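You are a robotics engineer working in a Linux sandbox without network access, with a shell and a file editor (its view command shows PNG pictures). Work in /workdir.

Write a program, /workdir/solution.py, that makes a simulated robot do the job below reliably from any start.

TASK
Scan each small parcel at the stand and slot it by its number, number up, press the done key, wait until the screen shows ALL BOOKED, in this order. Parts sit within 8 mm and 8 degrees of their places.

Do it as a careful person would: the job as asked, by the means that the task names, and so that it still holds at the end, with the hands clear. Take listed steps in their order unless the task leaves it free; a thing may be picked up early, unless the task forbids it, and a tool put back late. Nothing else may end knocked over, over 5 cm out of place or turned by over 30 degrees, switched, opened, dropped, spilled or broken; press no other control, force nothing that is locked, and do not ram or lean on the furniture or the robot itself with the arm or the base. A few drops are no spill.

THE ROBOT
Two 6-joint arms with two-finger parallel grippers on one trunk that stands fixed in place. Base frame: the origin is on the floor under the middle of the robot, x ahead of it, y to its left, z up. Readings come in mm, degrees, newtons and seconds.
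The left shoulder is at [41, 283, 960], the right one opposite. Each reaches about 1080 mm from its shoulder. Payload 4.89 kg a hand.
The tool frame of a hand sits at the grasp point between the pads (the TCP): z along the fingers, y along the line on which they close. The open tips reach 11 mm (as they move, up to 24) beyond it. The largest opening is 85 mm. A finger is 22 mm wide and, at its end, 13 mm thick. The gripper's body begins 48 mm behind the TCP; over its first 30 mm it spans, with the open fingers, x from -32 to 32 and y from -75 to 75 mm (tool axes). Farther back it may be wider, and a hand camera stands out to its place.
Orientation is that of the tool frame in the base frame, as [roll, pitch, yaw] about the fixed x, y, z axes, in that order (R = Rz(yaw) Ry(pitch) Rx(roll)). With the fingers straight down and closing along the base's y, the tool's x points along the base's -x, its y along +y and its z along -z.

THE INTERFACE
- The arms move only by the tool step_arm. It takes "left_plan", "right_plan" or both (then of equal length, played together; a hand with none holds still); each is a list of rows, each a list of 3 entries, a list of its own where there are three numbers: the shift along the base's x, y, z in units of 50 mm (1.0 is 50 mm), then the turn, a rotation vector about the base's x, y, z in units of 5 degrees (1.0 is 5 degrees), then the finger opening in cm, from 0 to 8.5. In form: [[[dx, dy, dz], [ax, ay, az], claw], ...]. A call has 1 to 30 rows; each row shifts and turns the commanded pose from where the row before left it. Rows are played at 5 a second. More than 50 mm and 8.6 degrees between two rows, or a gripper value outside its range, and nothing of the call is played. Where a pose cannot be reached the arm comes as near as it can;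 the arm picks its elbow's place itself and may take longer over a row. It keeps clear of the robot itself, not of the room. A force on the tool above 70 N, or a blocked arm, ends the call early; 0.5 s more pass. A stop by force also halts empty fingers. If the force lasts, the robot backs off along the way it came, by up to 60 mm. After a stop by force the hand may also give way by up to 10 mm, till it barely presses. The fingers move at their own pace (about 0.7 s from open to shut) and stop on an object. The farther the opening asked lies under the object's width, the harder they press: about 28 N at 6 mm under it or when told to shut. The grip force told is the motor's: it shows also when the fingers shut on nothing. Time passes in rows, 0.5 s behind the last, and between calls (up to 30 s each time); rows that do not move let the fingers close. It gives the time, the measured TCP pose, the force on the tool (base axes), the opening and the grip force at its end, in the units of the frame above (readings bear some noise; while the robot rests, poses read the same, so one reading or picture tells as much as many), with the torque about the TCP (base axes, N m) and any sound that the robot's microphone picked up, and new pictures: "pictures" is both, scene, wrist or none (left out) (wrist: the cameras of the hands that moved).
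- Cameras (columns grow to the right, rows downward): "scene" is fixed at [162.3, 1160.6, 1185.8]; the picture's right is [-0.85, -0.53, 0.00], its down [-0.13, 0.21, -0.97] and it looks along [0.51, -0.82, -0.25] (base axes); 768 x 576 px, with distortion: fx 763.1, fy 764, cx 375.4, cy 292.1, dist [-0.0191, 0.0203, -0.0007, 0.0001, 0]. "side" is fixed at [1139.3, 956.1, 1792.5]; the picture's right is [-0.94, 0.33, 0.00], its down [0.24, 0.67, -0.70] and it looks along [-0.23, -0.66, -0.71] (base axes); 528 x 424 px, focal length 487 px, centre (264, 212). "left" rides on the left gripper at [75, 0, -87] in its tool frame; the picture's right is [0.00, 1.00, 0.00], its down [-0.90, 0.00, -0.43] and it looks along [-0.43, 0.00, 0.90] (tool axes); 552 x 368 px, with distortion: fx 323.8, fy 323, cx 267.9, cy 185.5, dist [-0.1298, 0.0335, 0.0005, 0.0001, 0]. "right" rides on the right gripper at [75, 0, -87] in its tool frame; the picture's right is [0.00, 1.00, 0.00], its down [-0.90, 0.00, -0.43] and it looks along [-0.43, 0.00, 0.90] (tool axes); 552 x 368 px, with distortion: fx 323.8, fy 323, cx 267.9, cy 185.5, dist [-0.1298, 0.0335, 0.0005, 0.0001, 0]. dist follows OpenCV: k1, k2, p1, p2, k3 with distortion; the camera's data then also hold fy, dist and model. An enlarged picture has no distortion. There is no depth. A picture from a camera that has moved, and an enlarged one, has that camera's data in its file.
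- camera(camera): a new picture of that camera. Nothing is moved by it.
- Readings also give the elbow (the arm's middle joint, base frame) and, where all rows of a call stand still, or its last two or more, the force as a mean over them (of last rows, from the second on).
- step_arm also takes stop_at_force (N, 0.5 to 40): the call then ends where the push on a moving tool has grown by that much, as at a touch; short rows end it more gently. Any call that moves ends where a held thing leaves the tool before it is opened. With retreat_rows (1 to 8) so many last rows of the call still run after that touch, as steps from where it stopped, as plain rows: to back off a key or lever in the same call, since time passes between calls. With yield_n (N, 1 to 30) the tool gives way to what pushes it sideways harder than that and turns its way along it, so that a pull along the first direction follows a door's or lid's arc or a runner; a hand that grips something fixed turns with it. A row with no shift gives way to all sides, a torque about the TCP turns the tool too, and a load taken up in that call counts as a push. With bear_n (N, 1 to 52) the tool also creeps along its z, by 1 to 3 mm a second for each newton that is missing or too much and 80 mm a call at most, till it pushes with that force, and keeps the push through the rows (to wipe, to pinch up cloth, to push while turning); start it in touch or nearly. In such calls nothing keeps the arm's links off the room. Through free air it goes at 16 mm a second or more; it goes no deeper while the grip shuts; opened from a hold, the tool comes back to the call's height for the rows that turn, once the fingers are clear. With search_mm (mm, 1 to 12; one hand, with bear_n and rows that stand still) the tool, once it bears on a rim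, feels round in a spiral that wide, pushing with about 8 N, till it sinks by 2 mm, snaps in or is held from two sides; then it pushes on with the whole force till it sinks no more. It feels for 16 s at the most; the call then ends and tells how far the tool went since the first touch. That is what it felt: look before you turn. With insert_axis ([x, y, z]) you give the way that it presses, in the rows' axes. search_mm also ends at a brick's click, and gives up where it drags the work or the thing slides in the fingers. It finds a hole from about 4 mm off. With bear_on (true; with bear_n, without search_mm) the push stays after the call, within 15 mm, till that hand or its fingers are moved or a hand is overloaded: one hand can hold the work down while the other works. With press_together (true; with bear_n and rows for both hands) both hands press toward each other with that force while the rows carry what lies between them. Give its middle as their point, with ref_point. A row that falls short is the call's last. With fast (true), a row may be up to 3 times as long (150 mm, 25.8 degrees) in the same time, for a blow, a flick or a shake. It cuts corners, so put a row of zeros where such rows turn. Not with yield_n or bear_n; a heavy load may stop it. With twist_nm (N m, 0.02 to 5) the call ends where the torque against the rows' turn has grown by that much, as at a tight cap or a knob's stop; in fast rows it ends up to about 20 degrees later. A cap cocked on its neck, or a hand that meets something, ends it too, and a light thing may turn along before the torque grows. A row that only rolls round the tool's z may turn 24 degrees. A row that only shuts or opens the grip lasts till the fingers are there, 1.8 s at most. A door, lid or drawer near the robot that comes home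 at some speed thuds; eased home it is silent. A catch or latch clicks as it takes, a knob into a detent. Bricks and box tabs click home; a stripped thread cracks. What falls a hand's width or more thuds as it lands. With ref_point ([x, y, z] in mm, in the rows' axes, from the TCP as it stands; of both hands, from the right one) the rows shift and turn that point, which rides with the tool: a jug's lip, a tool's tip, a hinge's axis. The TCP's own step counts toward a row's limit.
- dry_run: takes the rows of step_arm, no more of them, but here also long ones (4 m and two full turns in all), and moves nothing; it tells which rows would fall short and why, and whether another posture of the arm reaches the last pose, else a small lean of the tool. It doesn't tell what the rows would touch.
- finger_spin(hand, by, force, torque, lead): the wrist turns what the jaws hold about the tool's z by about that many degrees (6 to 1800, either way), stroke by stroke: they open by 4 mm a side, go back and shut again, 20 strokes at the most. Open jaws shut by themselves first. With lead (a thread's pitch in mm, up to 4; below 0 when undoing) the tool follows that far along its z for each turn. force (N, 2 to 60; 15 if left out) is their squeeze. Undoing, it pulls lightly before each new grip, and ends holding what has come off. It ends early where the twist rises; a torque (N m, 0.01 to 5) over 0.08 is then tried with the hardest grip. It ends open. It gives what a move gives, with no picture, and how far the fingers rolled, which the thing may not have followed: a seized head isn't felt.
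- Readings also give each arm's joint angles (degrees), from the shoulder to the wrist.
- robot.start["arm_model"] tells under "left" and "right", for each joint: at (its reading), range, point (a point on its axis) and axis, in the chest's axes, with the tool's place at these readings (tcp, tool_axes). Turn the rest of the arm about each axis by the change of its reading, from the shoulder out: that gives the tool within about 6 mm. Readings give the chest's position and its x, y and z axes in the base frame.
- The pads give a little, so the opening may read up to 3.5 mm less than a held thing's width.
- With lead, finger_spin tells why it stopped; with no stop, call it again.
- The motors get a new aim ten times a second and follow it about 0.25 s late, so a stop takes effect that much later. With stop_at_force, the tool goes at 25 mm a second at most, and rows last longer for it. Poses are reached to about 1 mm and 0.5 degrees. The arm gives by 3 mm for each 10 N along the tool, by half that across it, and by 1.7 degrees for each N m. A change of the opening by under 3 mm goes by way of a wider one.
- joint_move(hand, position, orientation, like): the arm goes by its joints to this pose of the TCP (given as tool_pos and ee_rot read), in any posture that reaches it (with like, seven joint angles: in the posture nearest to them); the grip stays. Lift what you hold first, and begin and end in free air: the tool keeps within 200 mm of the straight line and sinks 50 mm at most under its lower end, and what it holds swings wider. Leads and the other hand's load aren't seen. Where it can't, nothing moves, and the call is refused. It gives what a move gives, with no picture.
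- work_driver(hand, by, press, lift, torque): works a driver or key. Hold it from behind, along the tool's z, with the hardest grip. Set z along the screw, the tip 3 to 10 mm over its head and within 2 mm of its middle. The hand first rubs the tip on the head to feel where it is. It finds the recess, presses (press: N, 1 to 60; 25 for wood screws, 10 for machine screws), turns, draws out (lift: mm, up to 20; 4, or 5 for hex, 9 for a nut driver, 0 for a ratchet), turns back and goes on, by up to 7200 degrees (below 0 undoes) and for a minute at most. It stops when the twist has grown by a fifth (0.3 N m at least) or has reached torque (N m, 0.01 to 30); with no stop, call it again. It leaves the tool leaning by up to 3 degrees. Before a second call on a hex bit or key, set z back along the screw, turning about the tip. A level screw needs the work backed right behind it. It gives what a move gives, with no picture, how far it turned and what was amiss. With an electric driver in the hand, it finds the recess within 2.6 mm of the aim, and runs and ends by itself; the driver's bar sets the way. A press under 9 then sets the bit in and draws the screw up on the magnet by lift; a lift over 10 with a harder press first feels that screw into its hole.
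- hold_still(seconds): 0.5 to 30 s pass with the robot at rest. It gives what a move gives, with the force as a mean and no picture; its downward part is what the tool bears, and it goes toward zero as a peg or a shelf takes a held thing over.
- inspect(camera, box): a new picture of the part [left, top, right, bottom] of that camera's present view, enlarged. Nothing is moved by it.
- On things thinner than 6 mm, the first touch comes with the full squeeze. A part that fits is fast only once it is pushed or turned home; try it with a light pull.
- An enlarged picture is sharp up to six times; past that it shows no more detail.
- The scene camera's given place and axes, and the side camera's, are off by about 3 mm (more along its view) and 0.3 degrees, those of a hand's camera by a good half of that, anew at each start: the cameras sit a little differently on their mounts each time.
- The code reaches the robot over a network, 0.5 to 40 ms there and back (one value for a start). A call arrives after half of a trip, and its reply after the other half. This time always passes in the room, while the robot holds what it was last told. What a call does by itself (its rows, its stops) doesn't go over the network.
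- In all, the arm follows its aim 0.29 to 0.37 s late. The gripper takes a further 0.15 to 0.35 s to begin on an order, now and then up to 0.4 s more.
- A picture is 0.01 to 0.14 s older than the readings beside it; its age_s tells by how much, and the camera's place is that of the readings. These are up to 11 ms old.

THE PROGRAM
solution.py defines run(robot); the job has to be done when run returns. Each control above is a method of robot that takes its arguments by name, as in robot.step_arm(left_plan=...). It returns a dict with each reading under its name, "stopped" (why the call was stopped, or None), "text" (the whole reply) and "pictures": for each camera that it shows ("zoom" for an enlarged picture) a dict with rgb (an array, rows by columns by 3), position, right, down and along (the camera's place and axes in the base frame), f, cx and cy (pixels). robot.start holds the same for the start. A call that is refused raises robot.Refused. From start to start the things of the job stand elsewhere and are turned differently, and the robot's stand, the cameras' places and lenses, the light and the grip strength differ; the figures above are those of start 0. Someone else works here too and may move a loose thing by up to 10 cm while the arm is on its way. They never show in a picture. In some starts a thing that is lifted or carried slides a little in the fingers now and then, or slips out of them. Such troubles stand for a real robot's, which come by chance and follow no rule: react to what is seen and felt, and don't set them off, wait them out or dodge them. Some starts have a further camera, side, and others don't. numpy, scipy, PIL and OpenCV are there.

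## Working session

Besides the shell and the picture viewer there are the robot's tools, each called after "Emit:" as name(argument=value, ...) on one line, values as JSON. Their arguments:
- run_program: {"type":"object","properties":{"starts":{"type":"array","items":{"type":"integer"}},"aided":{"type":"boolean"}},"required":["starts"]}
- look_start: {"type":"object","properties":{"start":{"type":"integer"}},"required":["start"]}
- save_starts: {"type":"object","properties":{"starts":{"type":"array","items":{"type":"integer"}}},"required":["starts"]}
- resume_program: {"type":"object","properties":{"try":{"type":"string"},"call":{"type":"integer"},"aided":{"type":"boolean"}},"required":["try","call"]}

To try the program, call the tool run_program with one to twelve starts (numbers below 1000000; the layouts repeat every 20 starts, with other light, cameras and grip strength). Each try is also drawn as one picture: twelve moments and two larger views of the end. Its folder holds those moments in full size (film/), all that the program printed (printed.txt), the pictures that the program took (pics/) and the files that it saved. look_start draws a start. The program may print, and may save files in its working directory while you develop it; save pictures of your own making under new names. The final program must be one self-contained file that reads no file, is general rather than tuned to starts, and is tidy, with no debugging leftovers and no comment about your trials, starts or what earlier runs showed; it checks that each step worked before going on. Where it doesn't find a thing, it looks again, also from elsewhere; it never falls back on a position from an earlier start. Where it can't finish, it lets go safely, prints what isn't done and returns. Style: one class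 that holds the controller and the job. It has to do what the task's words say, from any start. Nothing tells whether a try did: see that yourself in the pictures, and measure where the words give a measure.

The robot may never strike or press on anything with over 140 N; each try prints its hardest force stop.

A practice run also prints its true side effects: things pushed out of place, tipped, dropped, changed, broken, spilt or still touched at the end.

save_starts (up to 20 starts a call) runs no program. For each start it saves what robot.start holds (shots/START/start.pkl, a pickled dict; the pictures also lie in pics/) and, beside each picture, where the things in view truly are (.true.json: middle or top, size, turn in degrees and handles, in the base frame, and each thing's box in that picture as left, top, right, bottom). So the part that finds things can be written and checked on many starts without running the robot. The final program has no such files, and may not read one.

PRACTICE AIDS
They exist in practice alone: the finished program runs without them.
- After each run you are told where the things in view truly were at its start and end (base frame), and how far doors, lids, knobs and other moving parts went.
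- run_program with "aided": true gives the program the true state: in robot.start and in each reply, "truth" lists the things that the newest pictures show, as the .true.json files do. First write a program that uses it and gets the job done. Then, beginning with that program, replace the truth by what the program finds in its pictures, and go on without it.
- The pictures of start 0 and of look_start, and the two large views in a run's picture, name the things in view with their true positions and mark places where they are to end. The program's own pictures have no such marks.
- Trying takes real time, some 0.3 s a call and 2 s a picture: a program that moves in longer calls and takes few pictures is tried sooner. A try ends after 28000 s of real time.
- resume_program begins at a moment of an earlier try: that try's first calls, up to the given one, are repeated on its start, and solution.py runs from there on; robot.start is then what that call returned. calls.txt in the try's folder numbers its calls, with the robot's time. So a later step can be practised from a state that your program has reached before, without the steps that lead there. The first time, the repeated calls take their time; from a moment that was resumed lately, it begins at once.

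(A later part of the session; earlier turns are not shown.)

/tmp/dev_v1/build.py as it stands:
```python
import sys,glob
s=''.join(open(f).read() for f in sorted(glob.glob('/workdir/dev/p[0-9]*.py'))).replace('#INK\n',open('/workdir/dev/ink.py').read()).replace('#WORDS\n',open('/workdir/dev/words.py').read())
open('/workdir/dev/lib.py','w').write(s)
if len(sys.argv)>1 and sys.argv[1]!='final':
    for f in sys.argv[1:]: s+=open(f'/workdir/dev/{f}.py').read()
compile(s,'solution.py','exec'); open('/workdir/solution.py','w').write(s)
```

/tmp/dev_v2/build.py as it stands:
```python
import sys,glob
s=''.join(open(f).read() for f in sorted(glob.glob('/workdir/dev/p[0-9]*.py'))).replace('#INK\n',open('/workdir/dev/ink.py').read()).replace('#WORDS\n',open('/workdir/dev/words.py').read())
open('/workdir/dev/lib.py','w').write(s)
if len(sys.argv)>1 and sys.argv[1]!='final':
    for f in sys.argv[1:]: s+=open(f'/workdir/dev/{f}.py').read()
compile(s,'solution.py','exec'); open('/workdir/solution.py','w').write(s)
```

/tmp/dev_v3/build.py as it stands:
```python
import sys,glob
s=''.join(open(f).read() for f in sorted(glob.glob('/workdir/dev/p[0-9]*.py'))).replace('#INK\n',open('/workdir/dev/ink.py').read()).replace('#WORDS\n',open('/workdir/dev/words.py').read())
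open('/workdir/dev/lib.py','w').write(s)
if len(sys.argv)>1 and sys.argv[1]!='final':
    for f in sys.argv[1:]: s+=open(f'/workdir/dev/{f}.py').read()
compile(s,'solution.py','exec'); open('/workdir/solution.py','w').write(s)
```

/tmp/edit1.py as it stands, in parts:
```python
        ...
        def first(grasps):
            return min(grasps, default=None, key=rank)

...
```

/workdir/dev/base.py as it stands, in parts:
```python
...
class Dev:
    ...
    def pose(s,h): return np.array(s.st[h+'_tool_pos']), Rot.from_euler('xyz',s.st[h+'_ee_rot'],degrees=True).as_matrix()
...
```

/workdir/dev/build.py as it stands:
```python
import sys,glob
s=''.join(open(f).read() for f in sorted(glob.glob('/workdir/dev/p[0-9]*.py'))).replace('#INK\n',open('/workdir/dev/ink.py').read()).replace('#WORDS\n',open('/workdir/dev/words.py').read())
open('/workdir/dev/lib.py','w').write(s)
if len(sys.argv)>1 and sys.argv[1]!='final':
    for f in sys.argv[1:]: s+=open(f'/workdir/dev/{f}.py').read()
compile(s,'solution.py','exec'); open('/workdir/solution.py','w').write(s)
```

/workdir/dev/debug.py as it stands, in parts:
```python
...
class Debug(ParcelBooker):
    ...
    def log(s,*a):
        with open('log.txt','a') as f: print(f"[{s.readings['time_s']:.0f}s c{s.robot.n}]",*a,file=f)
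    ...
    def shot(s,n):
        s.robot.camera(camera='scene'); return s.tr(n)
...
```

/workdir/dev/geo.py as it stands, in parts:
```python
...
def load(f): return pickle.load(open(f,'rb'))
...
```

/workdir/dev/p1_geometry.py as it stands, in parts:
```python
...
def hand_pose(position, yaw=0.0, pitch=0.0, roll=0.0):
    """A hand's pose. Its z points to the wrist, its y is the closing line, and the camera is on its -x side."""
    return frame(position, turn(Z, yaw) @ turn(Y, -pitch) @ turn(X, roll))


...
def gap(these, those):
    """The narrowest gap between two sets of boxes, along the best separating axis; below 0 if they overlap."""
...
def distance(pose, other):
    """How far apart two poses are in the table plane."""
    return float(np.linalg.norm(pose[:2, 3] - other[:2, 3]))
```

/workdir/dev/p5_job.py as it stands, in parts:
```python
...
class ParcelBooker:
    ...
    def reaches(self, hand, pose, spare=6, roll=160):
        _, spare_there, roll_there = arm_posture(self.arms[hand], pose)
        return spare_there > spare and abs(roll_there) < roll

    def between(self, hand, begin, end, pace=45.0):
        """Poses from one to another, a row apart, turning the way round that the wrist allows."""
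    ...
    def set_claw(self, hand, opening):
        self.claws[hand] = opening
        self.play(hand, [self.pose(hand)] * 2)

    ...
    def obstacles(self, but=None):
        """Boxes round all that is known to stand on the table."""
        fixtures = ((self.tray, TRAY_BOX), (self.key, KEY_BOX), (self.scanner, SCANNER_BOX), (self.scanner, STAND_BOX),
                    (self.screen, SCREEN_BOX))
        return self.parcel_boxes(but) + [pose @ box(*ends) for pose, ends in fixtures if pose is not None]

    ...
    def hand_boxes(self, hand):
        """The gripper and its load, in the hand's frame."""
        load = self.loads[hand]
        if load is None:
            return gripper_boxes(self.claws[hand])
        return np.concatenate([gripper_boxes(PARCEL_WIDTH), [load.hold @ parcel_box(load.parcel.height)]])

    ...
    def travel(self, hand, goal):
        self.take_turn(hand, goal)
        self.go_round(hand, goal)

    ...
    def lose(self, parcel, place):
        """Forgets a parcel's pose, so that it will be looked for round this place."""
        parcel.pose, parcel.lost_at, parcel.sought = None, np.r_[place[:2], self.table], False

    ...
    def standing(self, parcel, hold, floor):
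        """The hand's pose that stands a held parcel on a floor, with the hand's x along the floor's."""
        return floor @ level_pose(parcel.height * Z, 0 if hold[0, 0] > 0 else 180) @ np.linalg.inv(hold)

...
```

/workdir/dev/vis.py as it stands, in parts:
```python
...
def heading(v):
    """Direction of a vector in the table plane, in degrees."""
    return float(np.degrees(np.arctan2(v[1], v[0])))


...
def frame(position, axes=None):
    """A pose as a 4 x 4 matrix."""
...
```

Emit:
run_program(starts=[8,9,19,3,11,12,15,16,2,17], aided=true)

```text
start 8: the program ran to its end; ended at 886 s after 544 calls; force stops 0; side effects: none; picture: runs/023_start8/film.png
truly, at the start (base frame, mm): small parcel middle [643.0, -87.0, 776.0], turned 138.0 degrees; small parcel middle [699.0, -181.0, 783.0], turned 179.0 degrees; small parcel middle [725.0, -274.0, 780.0], turned 158.0 degrees; small parcel middle [678.0, -360.0, 777.0], turned 178.0 degrees; small parcel middle [717.0, -425.0, 784.0], turned -1.0 degrees; small parcel middle [808.0, -29.0, 781.0], turned -135.0 degrees; small parcel middle [978.0, -81.0, 778.0], turned 155.0 degrees; small parcel middle [880.0, -253.0, 785.0], turned 177.0 degrees; small parcel middle [895.0, -336.0, 782.0], turned -172.0 degrees; small parcel middle [905.0, -424.0, 779.0], turned 19.0 degrees; done key middle [723.0, 10.0, 764.0], slid to -0.0 (shut 0.0, open 3.0); arrivals screen middle [1125.0, -220.0, 870.0], turned -90.0 degrees
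truly, at the end (base frame, mm): small parcel middle [873.0, 347.0, 782.0], turned 180.0 degrees; small parcel middle [716.0, 347.0, 789.0], turned -180.0 degrees; small parcel middle [872.0, 136.0, 786.0], turned -180.0 degrees; small parcel middle [715.0, 138.0, 783.0], turned -180.0 degrees; small parcel middle [716.0, 278.0, 790.0], turned 0.0 degrees; small parcel middle [871.0, 207.0, 787.0], turned -180.0 degrees; small parcel middle [715.0, 417.0, 784.0], turned -180.0 degrees; small parcel middle [873.0, 417.0, 791.0], turned 180.0 degrees; small parcel middle [715.0, 208.0, 788.0], turned -180.0 degrees; small parcel middle [873.0, 277.0, 785.0], turned 0.0 degrees; done key middle [723.0, 10.0, 764.0], slid to -0.0 (shut 0.0, open 3.0); arrivals screen middle [1125.0, -220.0, 870.0], turned -90.0 degrees
truly, parts that move: done key slides from 0 (shut) to 3 (open) mm: -0 at the start, -0 to 2.6 on the way, -0 at the end
the right hand fell short of its goal; trying again
All ten parcels are scanned and slotted, and the screen shows ALL BOOKED.

start 9: the program ran to its end; ended at 896 s after 569 calls; force stops 0; side effects: none; picture: runs/023_start9/film.png
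truly, at the start (base frame, mm): small parcel middle [826.0, 134.0, 776.0], turned 78.0 degrees; small parcel middle [686.0, 50.0, 783.0], turned 171.0 degrees; small parcel middle [709.0, -115.0, 780.0], turned -172.0 degrees; small parcel middle [703.0, -238.0, 777.0], turned 175.0 degrees; small parcel middle [725.0, -306.0, 784.0], turned 178.0 degrees; small parcel middle [961.0, 58.0, 781.0], turned 144.0 degrees; small parcel middle [860.0, -31.0, 778.0], turned 180.0 degrees; small parcel middle [856.0, -101.0, 785.0], turned -177.0 degrees; small parcel middle [1016.0, -167.0, 782.0], turned -38.0 degrees; small parcel middle [883.0, -298.0, 779.0], turned 20.0 degrees; done key middle [723.0, 160.0, 764.0], slid to -0.0 (shut 0.0, open 3.0); arrivals screen middle [1125.0, -70.0, 870.0], turned -90.0 degrees
truly, at the end (base frame, mm): small parcel middle [873.0, 498.0, 782.0], turned 0.0 degrees; small parcel middle [716.0, 496.0, 789.0], turned 180.0 degrees; small parcel middle [872.0, 288.0, 786.0], turned 180.0 degrees; small parcel middle [715.0, 287.0, 783.0], turned 180.0 degrees; small parcel middle [716.0, 428.0, 790.0], turned -180.0 degrees; small parcel middle [872.0, 358.0, 787.0], turned -180.0 degrees; small parcel middle [714.0, 568.0, 784.0], turned 180.0 degrees; small parcel middle [872.0, 568.0, 791.0], turned -180.0 degrees; small parcel middle [716.0, 357.0, 788.0], turned 0.0 degrees; small parcel middle [874.0, 428.0, 785.0], turned 0.0 degrees; done key middle [723.0, 160.0, 764.0], slid to -0.0 (shut 0.0, open 3.0); arrivals screen middle [1125.0, -70.0, 870.0], turned -90.0 degrees
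truly, parts that move: done key slides from 0 (shut) to 3 (open) mm: -0 at the start, -0 to 2.6 on the way, -0 at the end
parcel 6 slipped out of the left hand; trying again
parcel 9 slipped out of the left hand; trying again
All ten parcels are scanned and slotted, and the screen shows ALL BOOKED.

start 19: the program ran to its end; ended at 876 s after 556 calls; force stops 0; side effects: none; picture: runs/023_start19/film.png
truly, at the start (base frame, mm): small parcel middle [715.0, -25.0, 776.0], turned -144.0 degrees; small parcel middle [782.0, -132.0, 783.0], turned 179.0 degrees; small parcel middle [710.0, -204.0, 780.0], turned 170.0 degrees; small parcel middle [717.0, -284.0, 777.0], turned -177.0 degrees; small parcel middle [723.0, -366.0, 784.0], turned -11.0 degrees; small parcel middle [920.0, -19.0, 781.0], turned -159.0 degrees; small parcel middle [955.0, -117.0, 778.0], turned 9.0 degrees; small parcel middle [866.0, -210.0, 785.0], turned 180.0 degrees; small parcel middle [885.0, -280.0, 782.0], turned 2.0 degrees; small parcel middle [1006.0, -356.0, 779.0], turned -71.0 degrees; done key middle [723.0, 60.0, 764.0], slid to -0.0 (shut 0.0, open 3.0); arrivals screen middle [1125.0, -170.0, 870.0], turned -90.0 degrees
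truly, at the end (base frame, mm): small parcel middle [872.0, 396.0, 782.0], turned -180.0 degrees; small parcel middle [714.0, 397.0, 789.0], turned -180.0 degrees; small parcel middle [871.0, 186.0, 786.0], turned 180.0 degrees; small parcel middle [715.0, 187.0, 783.0], turned -180.0 degrees; small parcel middle [715.0, 327.0, 790.0], turned 0.0 degrees; small parcel middle [871.0, 256.0, 787.0], turned -180.0 degrees; small parcel middle [714.0, 471.0, 784.0], turned 0.0 degrees; small parcel middle [871.0, 466.0, 791.0], turned 180.0 degrees; small parcel middle [714.0, 257.0, 788.0], turned 0.0 degrees; small parcel middle [872.0, 327.0, 785.0], turned 0.0 degrees; done key middle [723.0, 60.0, 764.0], slid to -0.0 (shut 0.0, open 3.0); arrivals screen middle [1125.0, -170.0, 870.0], turned -90.0 degrees; arrivals notice middle [1056.0, 291.0, 834.0], turned -96.0 degrees
truly, parts that move: done key slides from 0 (shut) to 3 (open) mm: -0 at the start, -0 to 2.6 on the way, -0 at the end
parcel 4 slipped out of the right hand; trying again
parcel 1 slipped out of the left hand; trying again
All ten parcels are scanned and slotted, and the screen shows ALL BOOKED.

start 3: the program ran to its end; ended at 905 s after 588 calls; force stops 0; side effects: none; picture: runs/023_start3/film.png
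truly, at the start (base frame, mm): small parcel middle [750.0, -146.0, 776.0], turned 98.0 degrees; small parcel middle [641.0, -117.0, 783.0], turned -83.0 degrees; small parcel middle [715.0, -264.0, 780.0], turned 178.0 degrees; small parcel middle [685.0, -349.0, 777.0], turned -173.0 degrees; small parcel middle [712.0, -435.0, 784.0], turned -1.0 degrees; small parcel middle [846.0, -51.0, 781.0], turned -75.0 degrees; small parcel middle [965.0, -142.0, 778.0], turned 100.0 degrees; small parcel middle [870.0, -269.0, 785.0], turned -7.0 degrees; small parcel middle [849.0, -367.0, 782.0], turned -177.0 degrees; small parcel middle [990.0, -443.0, 779.0], turned -24.0 degrees; done key middle [723.0, 10.0, 764.0], slid to -0.0 (shut 0.0, open 3.0); arrivals screen middle [1125.0, -220.0, 870.0], turned -90.0 degrees
truly, at the end (base frame, mm): small parcel middle [871.0, 348.0, 782.0], turned 180.0 degrees; small parcel middle [716.0, 349.0, 789.0], turned 0.0 degrees; small parcel middle [874.0, 139.0, 786.0], turned -180.0 degrees; small parcel middle [717.0, 137.0, 783.0], turned -180.0 degrees; small parcel middle [716.0, 278.0, 790.0], turned 0.0 degrees; small parcel middle [873.0, 208.0, 787.0], turned 0.0 degrees; small parcel middle [716.0, 419.0, 784.0], turned 0.0 degrees; small parcel middle [873.0, 418.0, 791.0], turned 0.0 degrees; small parcel middle [716.0, 208.0, 788.0], turned 180.0 degrees; small parcel middle [873.0, 279.0, 785.0], turned -180.0 degrees; done key middle [723.0, 10.0, 764.0], slid to -0.0 (shut 0.0, open 3.0); arrivals screen middle [1125.0, -220.0, 870.0], turned -90.0 degrees
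truly, parts that move: done key slides from 0 (shut) to 3 (open) mm: -0 at the start, -0 to 2.7 on the way, -0 at the end
parcel 8 slipped out of the left hand; trying again
All ten parcels are scanned and slotted, and the screen shows ALL BOOKED.

start 11: the program ran to its end; ended at 877 s after 537 calls; force stops 0; side effects: none; picture: runs/023_start11/film.png
truly, at the start (base frame, mm): small parcel middle [645.0, -109.0, 776.0], turned 165.0 degrees; small parcel middle [688.0, -202.0, 783.0], turned 7.0 degrees; small parcel middle [670.0, -300.0, 780.0], turned 177.0 degrees; small parcel middle [685.0, -376.0, 777.0], turned 179.0 degrees; small parcel middle [716.0, -497.0, 784.0], turned 82.0 degrees; small parcel middle [839.0, -78.0, 781.0], turned 67.0 degrees; small parcel middle [841.0, -191.0, 778.0], turned 170.0 degrees; small parcel middle [940.0, -304.0, 785.0], turned 173.0 degrees; small parcel middle [860.0, -397.0, 782.0], turned -168.0 degrees; small parcel middle [849.0, -477.0, 779.0], turned -5.0 degrees; done key middle [723.0, -40.0, 764.0], slid to -0.0 (shut 0.0, open 3.0); arrivals screen middle [1125.0, -270.0, 870.0], turned -90.0 degrees
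truly, at the end (base frame, mm): small parcel middle [872.0, 298.0, 782.0], turned 180.0 degrees; small parcel middle [717.0, 298.0, 789.0], turned 0.0 degrees; small parcel middle [874.0, 89.0, 786.0], turned -180.0 degrees; small parcel middle [717.0, 88.0, 783.0], turned 180.0 degrees; small parcel middle [718.0, 228.0, 790.0], turned -180.0 degrees; small parcel middle [874.0, 157.0, 787.0], turned 0.0 degrees; small parcel middle [717.0, 368.0, 784.0], turned -180.0 degrees; small parcel middle [873.0, 368.0, 791.0], turned 180.0 degrees; small parcel middle [716.0, 158.0, 788.0], turned -180.0 degrees; small parcel middle [874.0, 228.0, 785.0], turned 0.0 degrees; done key middle [723.0, -40.0, 764.0], slid to -0.0 (shut 0.0, open 3.0); arrivals screen middle [1125.0, -270.0, 870.0], turned -90.0 degrees
truly, parts that move: done key slides from 0 (shut) to 3 (open) mm: -0 at the start, -0 to 2.6 on the way, -0 at the end
parcel 9 slipped out of the left hand; trying again
parcel 1 slipped out of the right hand; trying again
parcel 8 slipped out of the left hand; trying again
All ten parcels are scanned and slotted, and the screen shows ALL BOOKED.

start 12: the program ran to its end; ended at 974 s after 607 calls; force stops 0; side effects: none; picture: runs/023_start12/film.png
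truly, at the start (base frame, mm): small parcel middle [705.0, -140.0, 776.0], turned -156.0 degrees; small parcel middle [666.0, -237.0, 783.0], turned -178.0 degrees; small parcel middle [664.0, -311.0, 780.0], turned -180.0 degrees; small parcel middle [691.0, -384.0, 777.0], turned 175.0 degrees; small parcel middle [683.0, -494.0, 784.0], turned -64.0 degrees; small parcel middle [857.0, -106.0, 781.0], turned 130.0 degrees; small parcel middle [948.0, -256.0, 778.0], turned 177.0 degrees; small parcel middle [904.0, -369.0, 785.0], turned -147.0 degrees; small parcel middle [798.0, -461.0, 782.0], turned 94.0 degrees; small parcel middle [962.0, -486.0, 779.0], turned -10.0 degrees; done key middle [723.0, -40.0, 764.0], slid to -0.0 (shut 0.0, open 3.0); arrivals screen middle [1125.0, -270.0, 870.0], turned -90.0 degrees
truly, at the end (base frame, mm): small parcel middle [872.0, 298.0, 782.0], turned -180.0 degrees; small parcel middle [716.0, 298.0, 789.0], turned 180.0 degrees; small parcel middle [872.0, 89.0, 786.0], turned -180.0 degrees; small parcel middle [716.0, 88.0, 783.0], turned -180.0 degrees; small parcel middle [716.0, 228.0, 790.0], turned 0.0 degrees; small parcel middle [871.0, 158.0, 787.0], turned 0.0 degrees; small parcel middle [716.0, 368.0, 784.0], turned 180.0 degrees; small parcel middle [872.0, 368.0, 791.0], turned -180.0 degrees; small parcel middle [715.0, 157.0, 788.0], turned 180.0 degrees; small parcel middle [872.0, 228.0, 785.0], turned 0.0 degrees; done key middle [723.0, -40.0, 764.0], slid to -0.0 (shut 0.0, open 3.0); arrivals screen middle [1125.0, -270.0, 870.0], turned -90.0 degrees
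truly, parts that move: done key slides from 0 (shut) to 3 (open) mm: -0 at the start, -0 to 2.5 on the way, -0 at the end
parcel 9 slipped out of the right hand; trying again
parcel 9 slipped out of the left hand; trying again
parcel 8 slipped out of the right hand; trying again
All ten parcels are scanned and slotted, and the screen shows ALL BOOKED.

start 15: the program ran to its end; ended at 940 s after 597 calls; force stops 0; side effects: none; picture: runs/023_start15/film.png
truly, at the start (base frame, mm): small parcel middle [685.0, -30.0, 776.0], turned 22.0 degrees; small parcel middle [696.0, -129.0, 783.0], turned 178.0 degrees; small parcel middle [729.0, -204.0, 780.0], turned -172.0 degrees; small parcel middle [688.0, -283.0, 777.0], turned -172.0 degrees; small parcel middle [677.0, -372.0, 784.0], turned -167.0 degrees; small parcel middle [841.0, -25.0, 781.0], turned 33.0 degrees; small parcel middle [907.0, -134.0, 778.0], turned -168.0 degrees; small parcel middle [870.0, -214.0, 785.0], turned -178.0 degrees; small parcel middle [894.0, -290.0, 782.0], turned -179.0 degrees; small parcel middle [921.0, -368.0, 779.0], turned 167.0 degrees; done key middle [723.0, 60.0, 764.0], slid to -0.0 (shut 0.0, open 3.0); arrivals screen middle [1125.0, -170.0, 870.0], turned -90.0 degrees
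truly, at the end (base frame, mm): small parcel middle [872.0, 397.0, 782.0], turned -1.0 degrees; small parcel middle [716.0, 398.0, 789.0], turned 180.0 degrees; small parcel middle [872.0, 188.0, 786.0], turned -180.0 degrees; small parcel middle [716.0, 187.0, 783.0], turned 180.0 degrees; small parcel middle [716.0, 328.0, 790.0], turned -180.0 degrees; small parcel middle [872.0, 258.0, 787.0], turned 0.0 degrees; small parcel middle [716.0, 468.0, 784.0], turned 180.0 degrees; small parcel middle [873.0, 467.0, 791.0], turned 180.0 degrees; small parcel middle [716.0, 257.0, 788.0], turned 180.0 degrees; small parcel middle [872.0, 328.0, 785.0], turned 180.0 degrees; done key middle [723.0, 60.0, 764.0], slid to -0.0 (shut 0.0, open 3.0); arrivals screen middle [1125.0, -170.0, 870.0], turned -90.0 degrees; arrivals notice middle [1045.0, 321.0, 834.0], turned -92.0 degrees
truly, parts that move: done key slides from 0 (shut) to 3 (open) mm: -0 at the start, -0 to 2.5 on the way, -0 at the end
parcel 6 slipped out of the right hand; trying again
parcel 1 slipped out of the left hand; trying again
parcel 3 slipped out of the left hand; trying again
parcel 3 slipped out of the left hand; trying again
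parcel 4 slipped out of the right hand; trying again
parcel 4 slipped out of the left hand; trying again
All ten parcels are scanned and slotted, and the screen shows ALL BOOKED.

start 16: the program ran to its end; ended at 891 s after 544 calls; force stops 0; side effects: none; picture: runs/023_start16/film.png
truly, at the start (base frame, mm): small parcel middle [806.0, -105.0, 776.0], turned -3.0 degrees; small parcel middle [768.0, -180.0, 783.0], turned 178.0 degrees; small parcel middle [757.0, -259.0, 780.0], turned 172.0 degrees; small parcel middle [765.0, -341.0, 777.0], turned -176.0 degrees; small parcel middle [687.0, -451.0, 784.0], turned -79.0 degrees; small parcel middle [963.0, -71.0, 781.0], turned -11.0 degrees; small parcel middle [926.0, -197.0, 778.0], turned 179.0 degrees; small parcel middle [894.0, -265.0, 785.0], turned 177.0 degrees; small parcel middle [966.0, -343.0, 782.0], turned 174.0 degrees; small parcel middle [943.0, -451.0, 779.0], turned 159.0 degrees; done key middle [773.0, 10.0, 764.0], slid to -0.0 (shut 0.0, open 3.0); arrivals screen middle [1175.0, -220.0, 870.0], turned -90.0 degrees
truly, at the end (base frame, mm): small parcel middle [921.0, 348.0, 782.0], turned 0.0 degrees; small parcel middle [766.0, 348.0, 789.0], turned -180.0 degrees; small parcel middle [922.0, 137.0, 786.0], turned 180.0 degrees; small parcel middle [766.0, 137.0, 783.0], turned 180.0 degrees; small parcel middle [767.0, 278.0, 790.0], turned 0.0 degrees; small parcel middle [923.0, 207.0, 787.0], turned 0.0 degrees; small parcel middle [766.0, 417.0, 784.0], turned 180.0 degrees; small parcel middle [922.0, 417.0, 791.0], turned -180.0 degrees; small parcel middle [765.0, 208.0, 788.0], turned 180.0 degrees; small parcel middle [922.0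, 277.0, 785.0], turned 180.0 degrees; done key middle [773.0, 10.0, 764.0], slid to -0.0 (shut 0.0, open 3.0); arrivals screen middle [1175.0, -220.0, 870.0], turned -90.0 degrees
truly, parts that move: done key slides from 0 (shut) to 3 (open) mm: -0 at the start, -0 to 2.5 on the way, -0 at the end
parcel 4 slipped out of the right hand; trying again
parcel 4 slipped out of the right hand; trying again
All ten parcels are scanned and slotted, and the screen shows ALL BOOKED.

start 2: the program ran to its end; ended at 849 s after 552 calls; force stops 0; side effects: none; picture: runs/023_start2/film.png
truly, at the start (base frame, mm): small parcel middle [664.0, -25.0, 776.0], turned 68.0 degrees; small parcel middle [750.0, -129.0, 783.0], turned 174.0 degrees; small parcel middle [715.0, -228.0, 780.0], turned 179.0 degrees; small parcel middle [706.0, -291.0, 777.0], turned -180.0 degrees; small parcel middle [693.0, -368.0, 784.0], turned 162.0 degrees; small parcel middle [865.0, 56.0, 781.0], turned -123.0 degrees; small parcel middle [960.0, -52.0, 778.0], turned 179.0 degrees; small parcel middle [873.0, -213.0, 785.0], turned 178.0 degrees; small parcel middle [863.0, -289.0, 782.0], turned 179.0 degrees; small parcel middle [849.0, -352.0, 779.0], turned -176.0 degrees; done key middle [723.0, 60.0, 764.0], slid to -0.0 (shut 0.0, open 3.0); arrivals screen middle [1125.0, -170.0, 870.0], turned -90.0 degrees
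truly, at the end (base frame, mm): small parcel middle [873.0, 399.0, 782.0], turned 0.0 degrees; small parcel middle [716.0, 398.0, 789.0], turned -180.0 degrees; small parcel middle [874.0, 189.0, 786.0], turned 180.0 degrees; small parcel middle [716.0, 189.0, 783.0], turned -180.0 degrees; small parcel middle [718.0, 329.0, 790.0], turned -180.0 degrees; small parcel middle [874.0, 257.0, 787.0], turned -180.0 degrees; small parcel middle [716.0, 468.0, 784.0], turned 180.0 degrees; small parcel middle [873.0, 469.0, 791.0], turned -180.0 degrees; small parcel middle [717.0, 258.0, 788.0], turned 180.0 degrees; small parcel middle [872.0, 329.0, 785.0], turned -180.0 degrees; done key middle [723.0, 60.0, 764.0], slid to -0.0 (shut 0.0, open 3.0); arrivals screen middle [1125.0, -170.0, 870.0], turned -90.0 degrees
truly, parts that move: done key slides from 0 (shut) to 3 (open) mm: -0 at the start, -0 to 2.5 on the way, -0 at the end
All ten parcels are scanned and slotted, and the screen shows ALL BOOKED.

start 17: the program ran to its end; ended at 827 s after 537 calls; force stops 0; side effects: none; picture: runs/023_start17/film.png
truly, at the start (base frame, mm): small parcel middle [619.0, 4.0, 776.0], turned 76.0 degrees; small parcel middle [700.0, -122.0, 783.0], turned -179.0 degrees; small parcel middle [695.0, -196.0, 780.0], turned -179.0 degrees; small parcel middle [676.0, -278.0, 777.0], turned 165.0 degrees; small parcel middle [654.0, -397.0, 784.0], turned 120.0 degrees; small parcel middle [895.0, 6.0, 781.0], turned 2.0 degrees; small parcel middle [853.0, -67.0, 778.0], turned -178.0 degrees; small parcel middle [849.0, -199.0, 785.0], turned -179.0 degrees; small parcel middle [918.0, -275.0, 782.0], turned -167.0 degrees; small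 parcel middle [779.0, -390.0, 779.0], turned 136.0 degrees; done key middle [723.0, 60.0, 764.0], slid to -0.0 (shut 0.0, open 3.0); arrivals screen middle [1125.0, -170.0, 870.0], turned -90.0 degrees
truly, at the end (base frame, mm): small parcel middle [872.0, 397.0, 782.0], turned 180.0 degrees; small parcel middle [715.0, 398.0, 789.0], turned -180.0 degrees; small parcel middle [872.0, 187.0, 786.0], turned 180.0 degrees; small parcel middle [714.0, 187.0, 783.0], turned 180.0 degrees; small parcel middle [717.0, 327.0, 790.0], turned 180.0 degrees; small parcel middle [871.0, 257.0, 787.0], turned 0.0 degrees; small parcel middle [717.0, 467.0, 784.0], turned 180.0 degrees; small parcel middle [871.0, 467.0, 791.0], turned 180.0 degrees; small parcel middle [716.0, 257.0, 788.0], turned 180.0 degrees; small parcel middle [872.0, 327.0, 785.0], turned 180.0 degrees; done key middle [723.0, 60.0, 764.0], slid to -0.0 (shut 0.0, open 3.0); arrivals screen middle [1125.0, -170.0, 870.0], turned -90.0 degrees
truly, parts that move: done key slides from 0 (shut) to 3 (open) mm: -0 at the start, -0 to 2.4 on the way, -0 at the end
All ten parcels are scanned and slotted, and the screen shows ALL BOOKED.
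```

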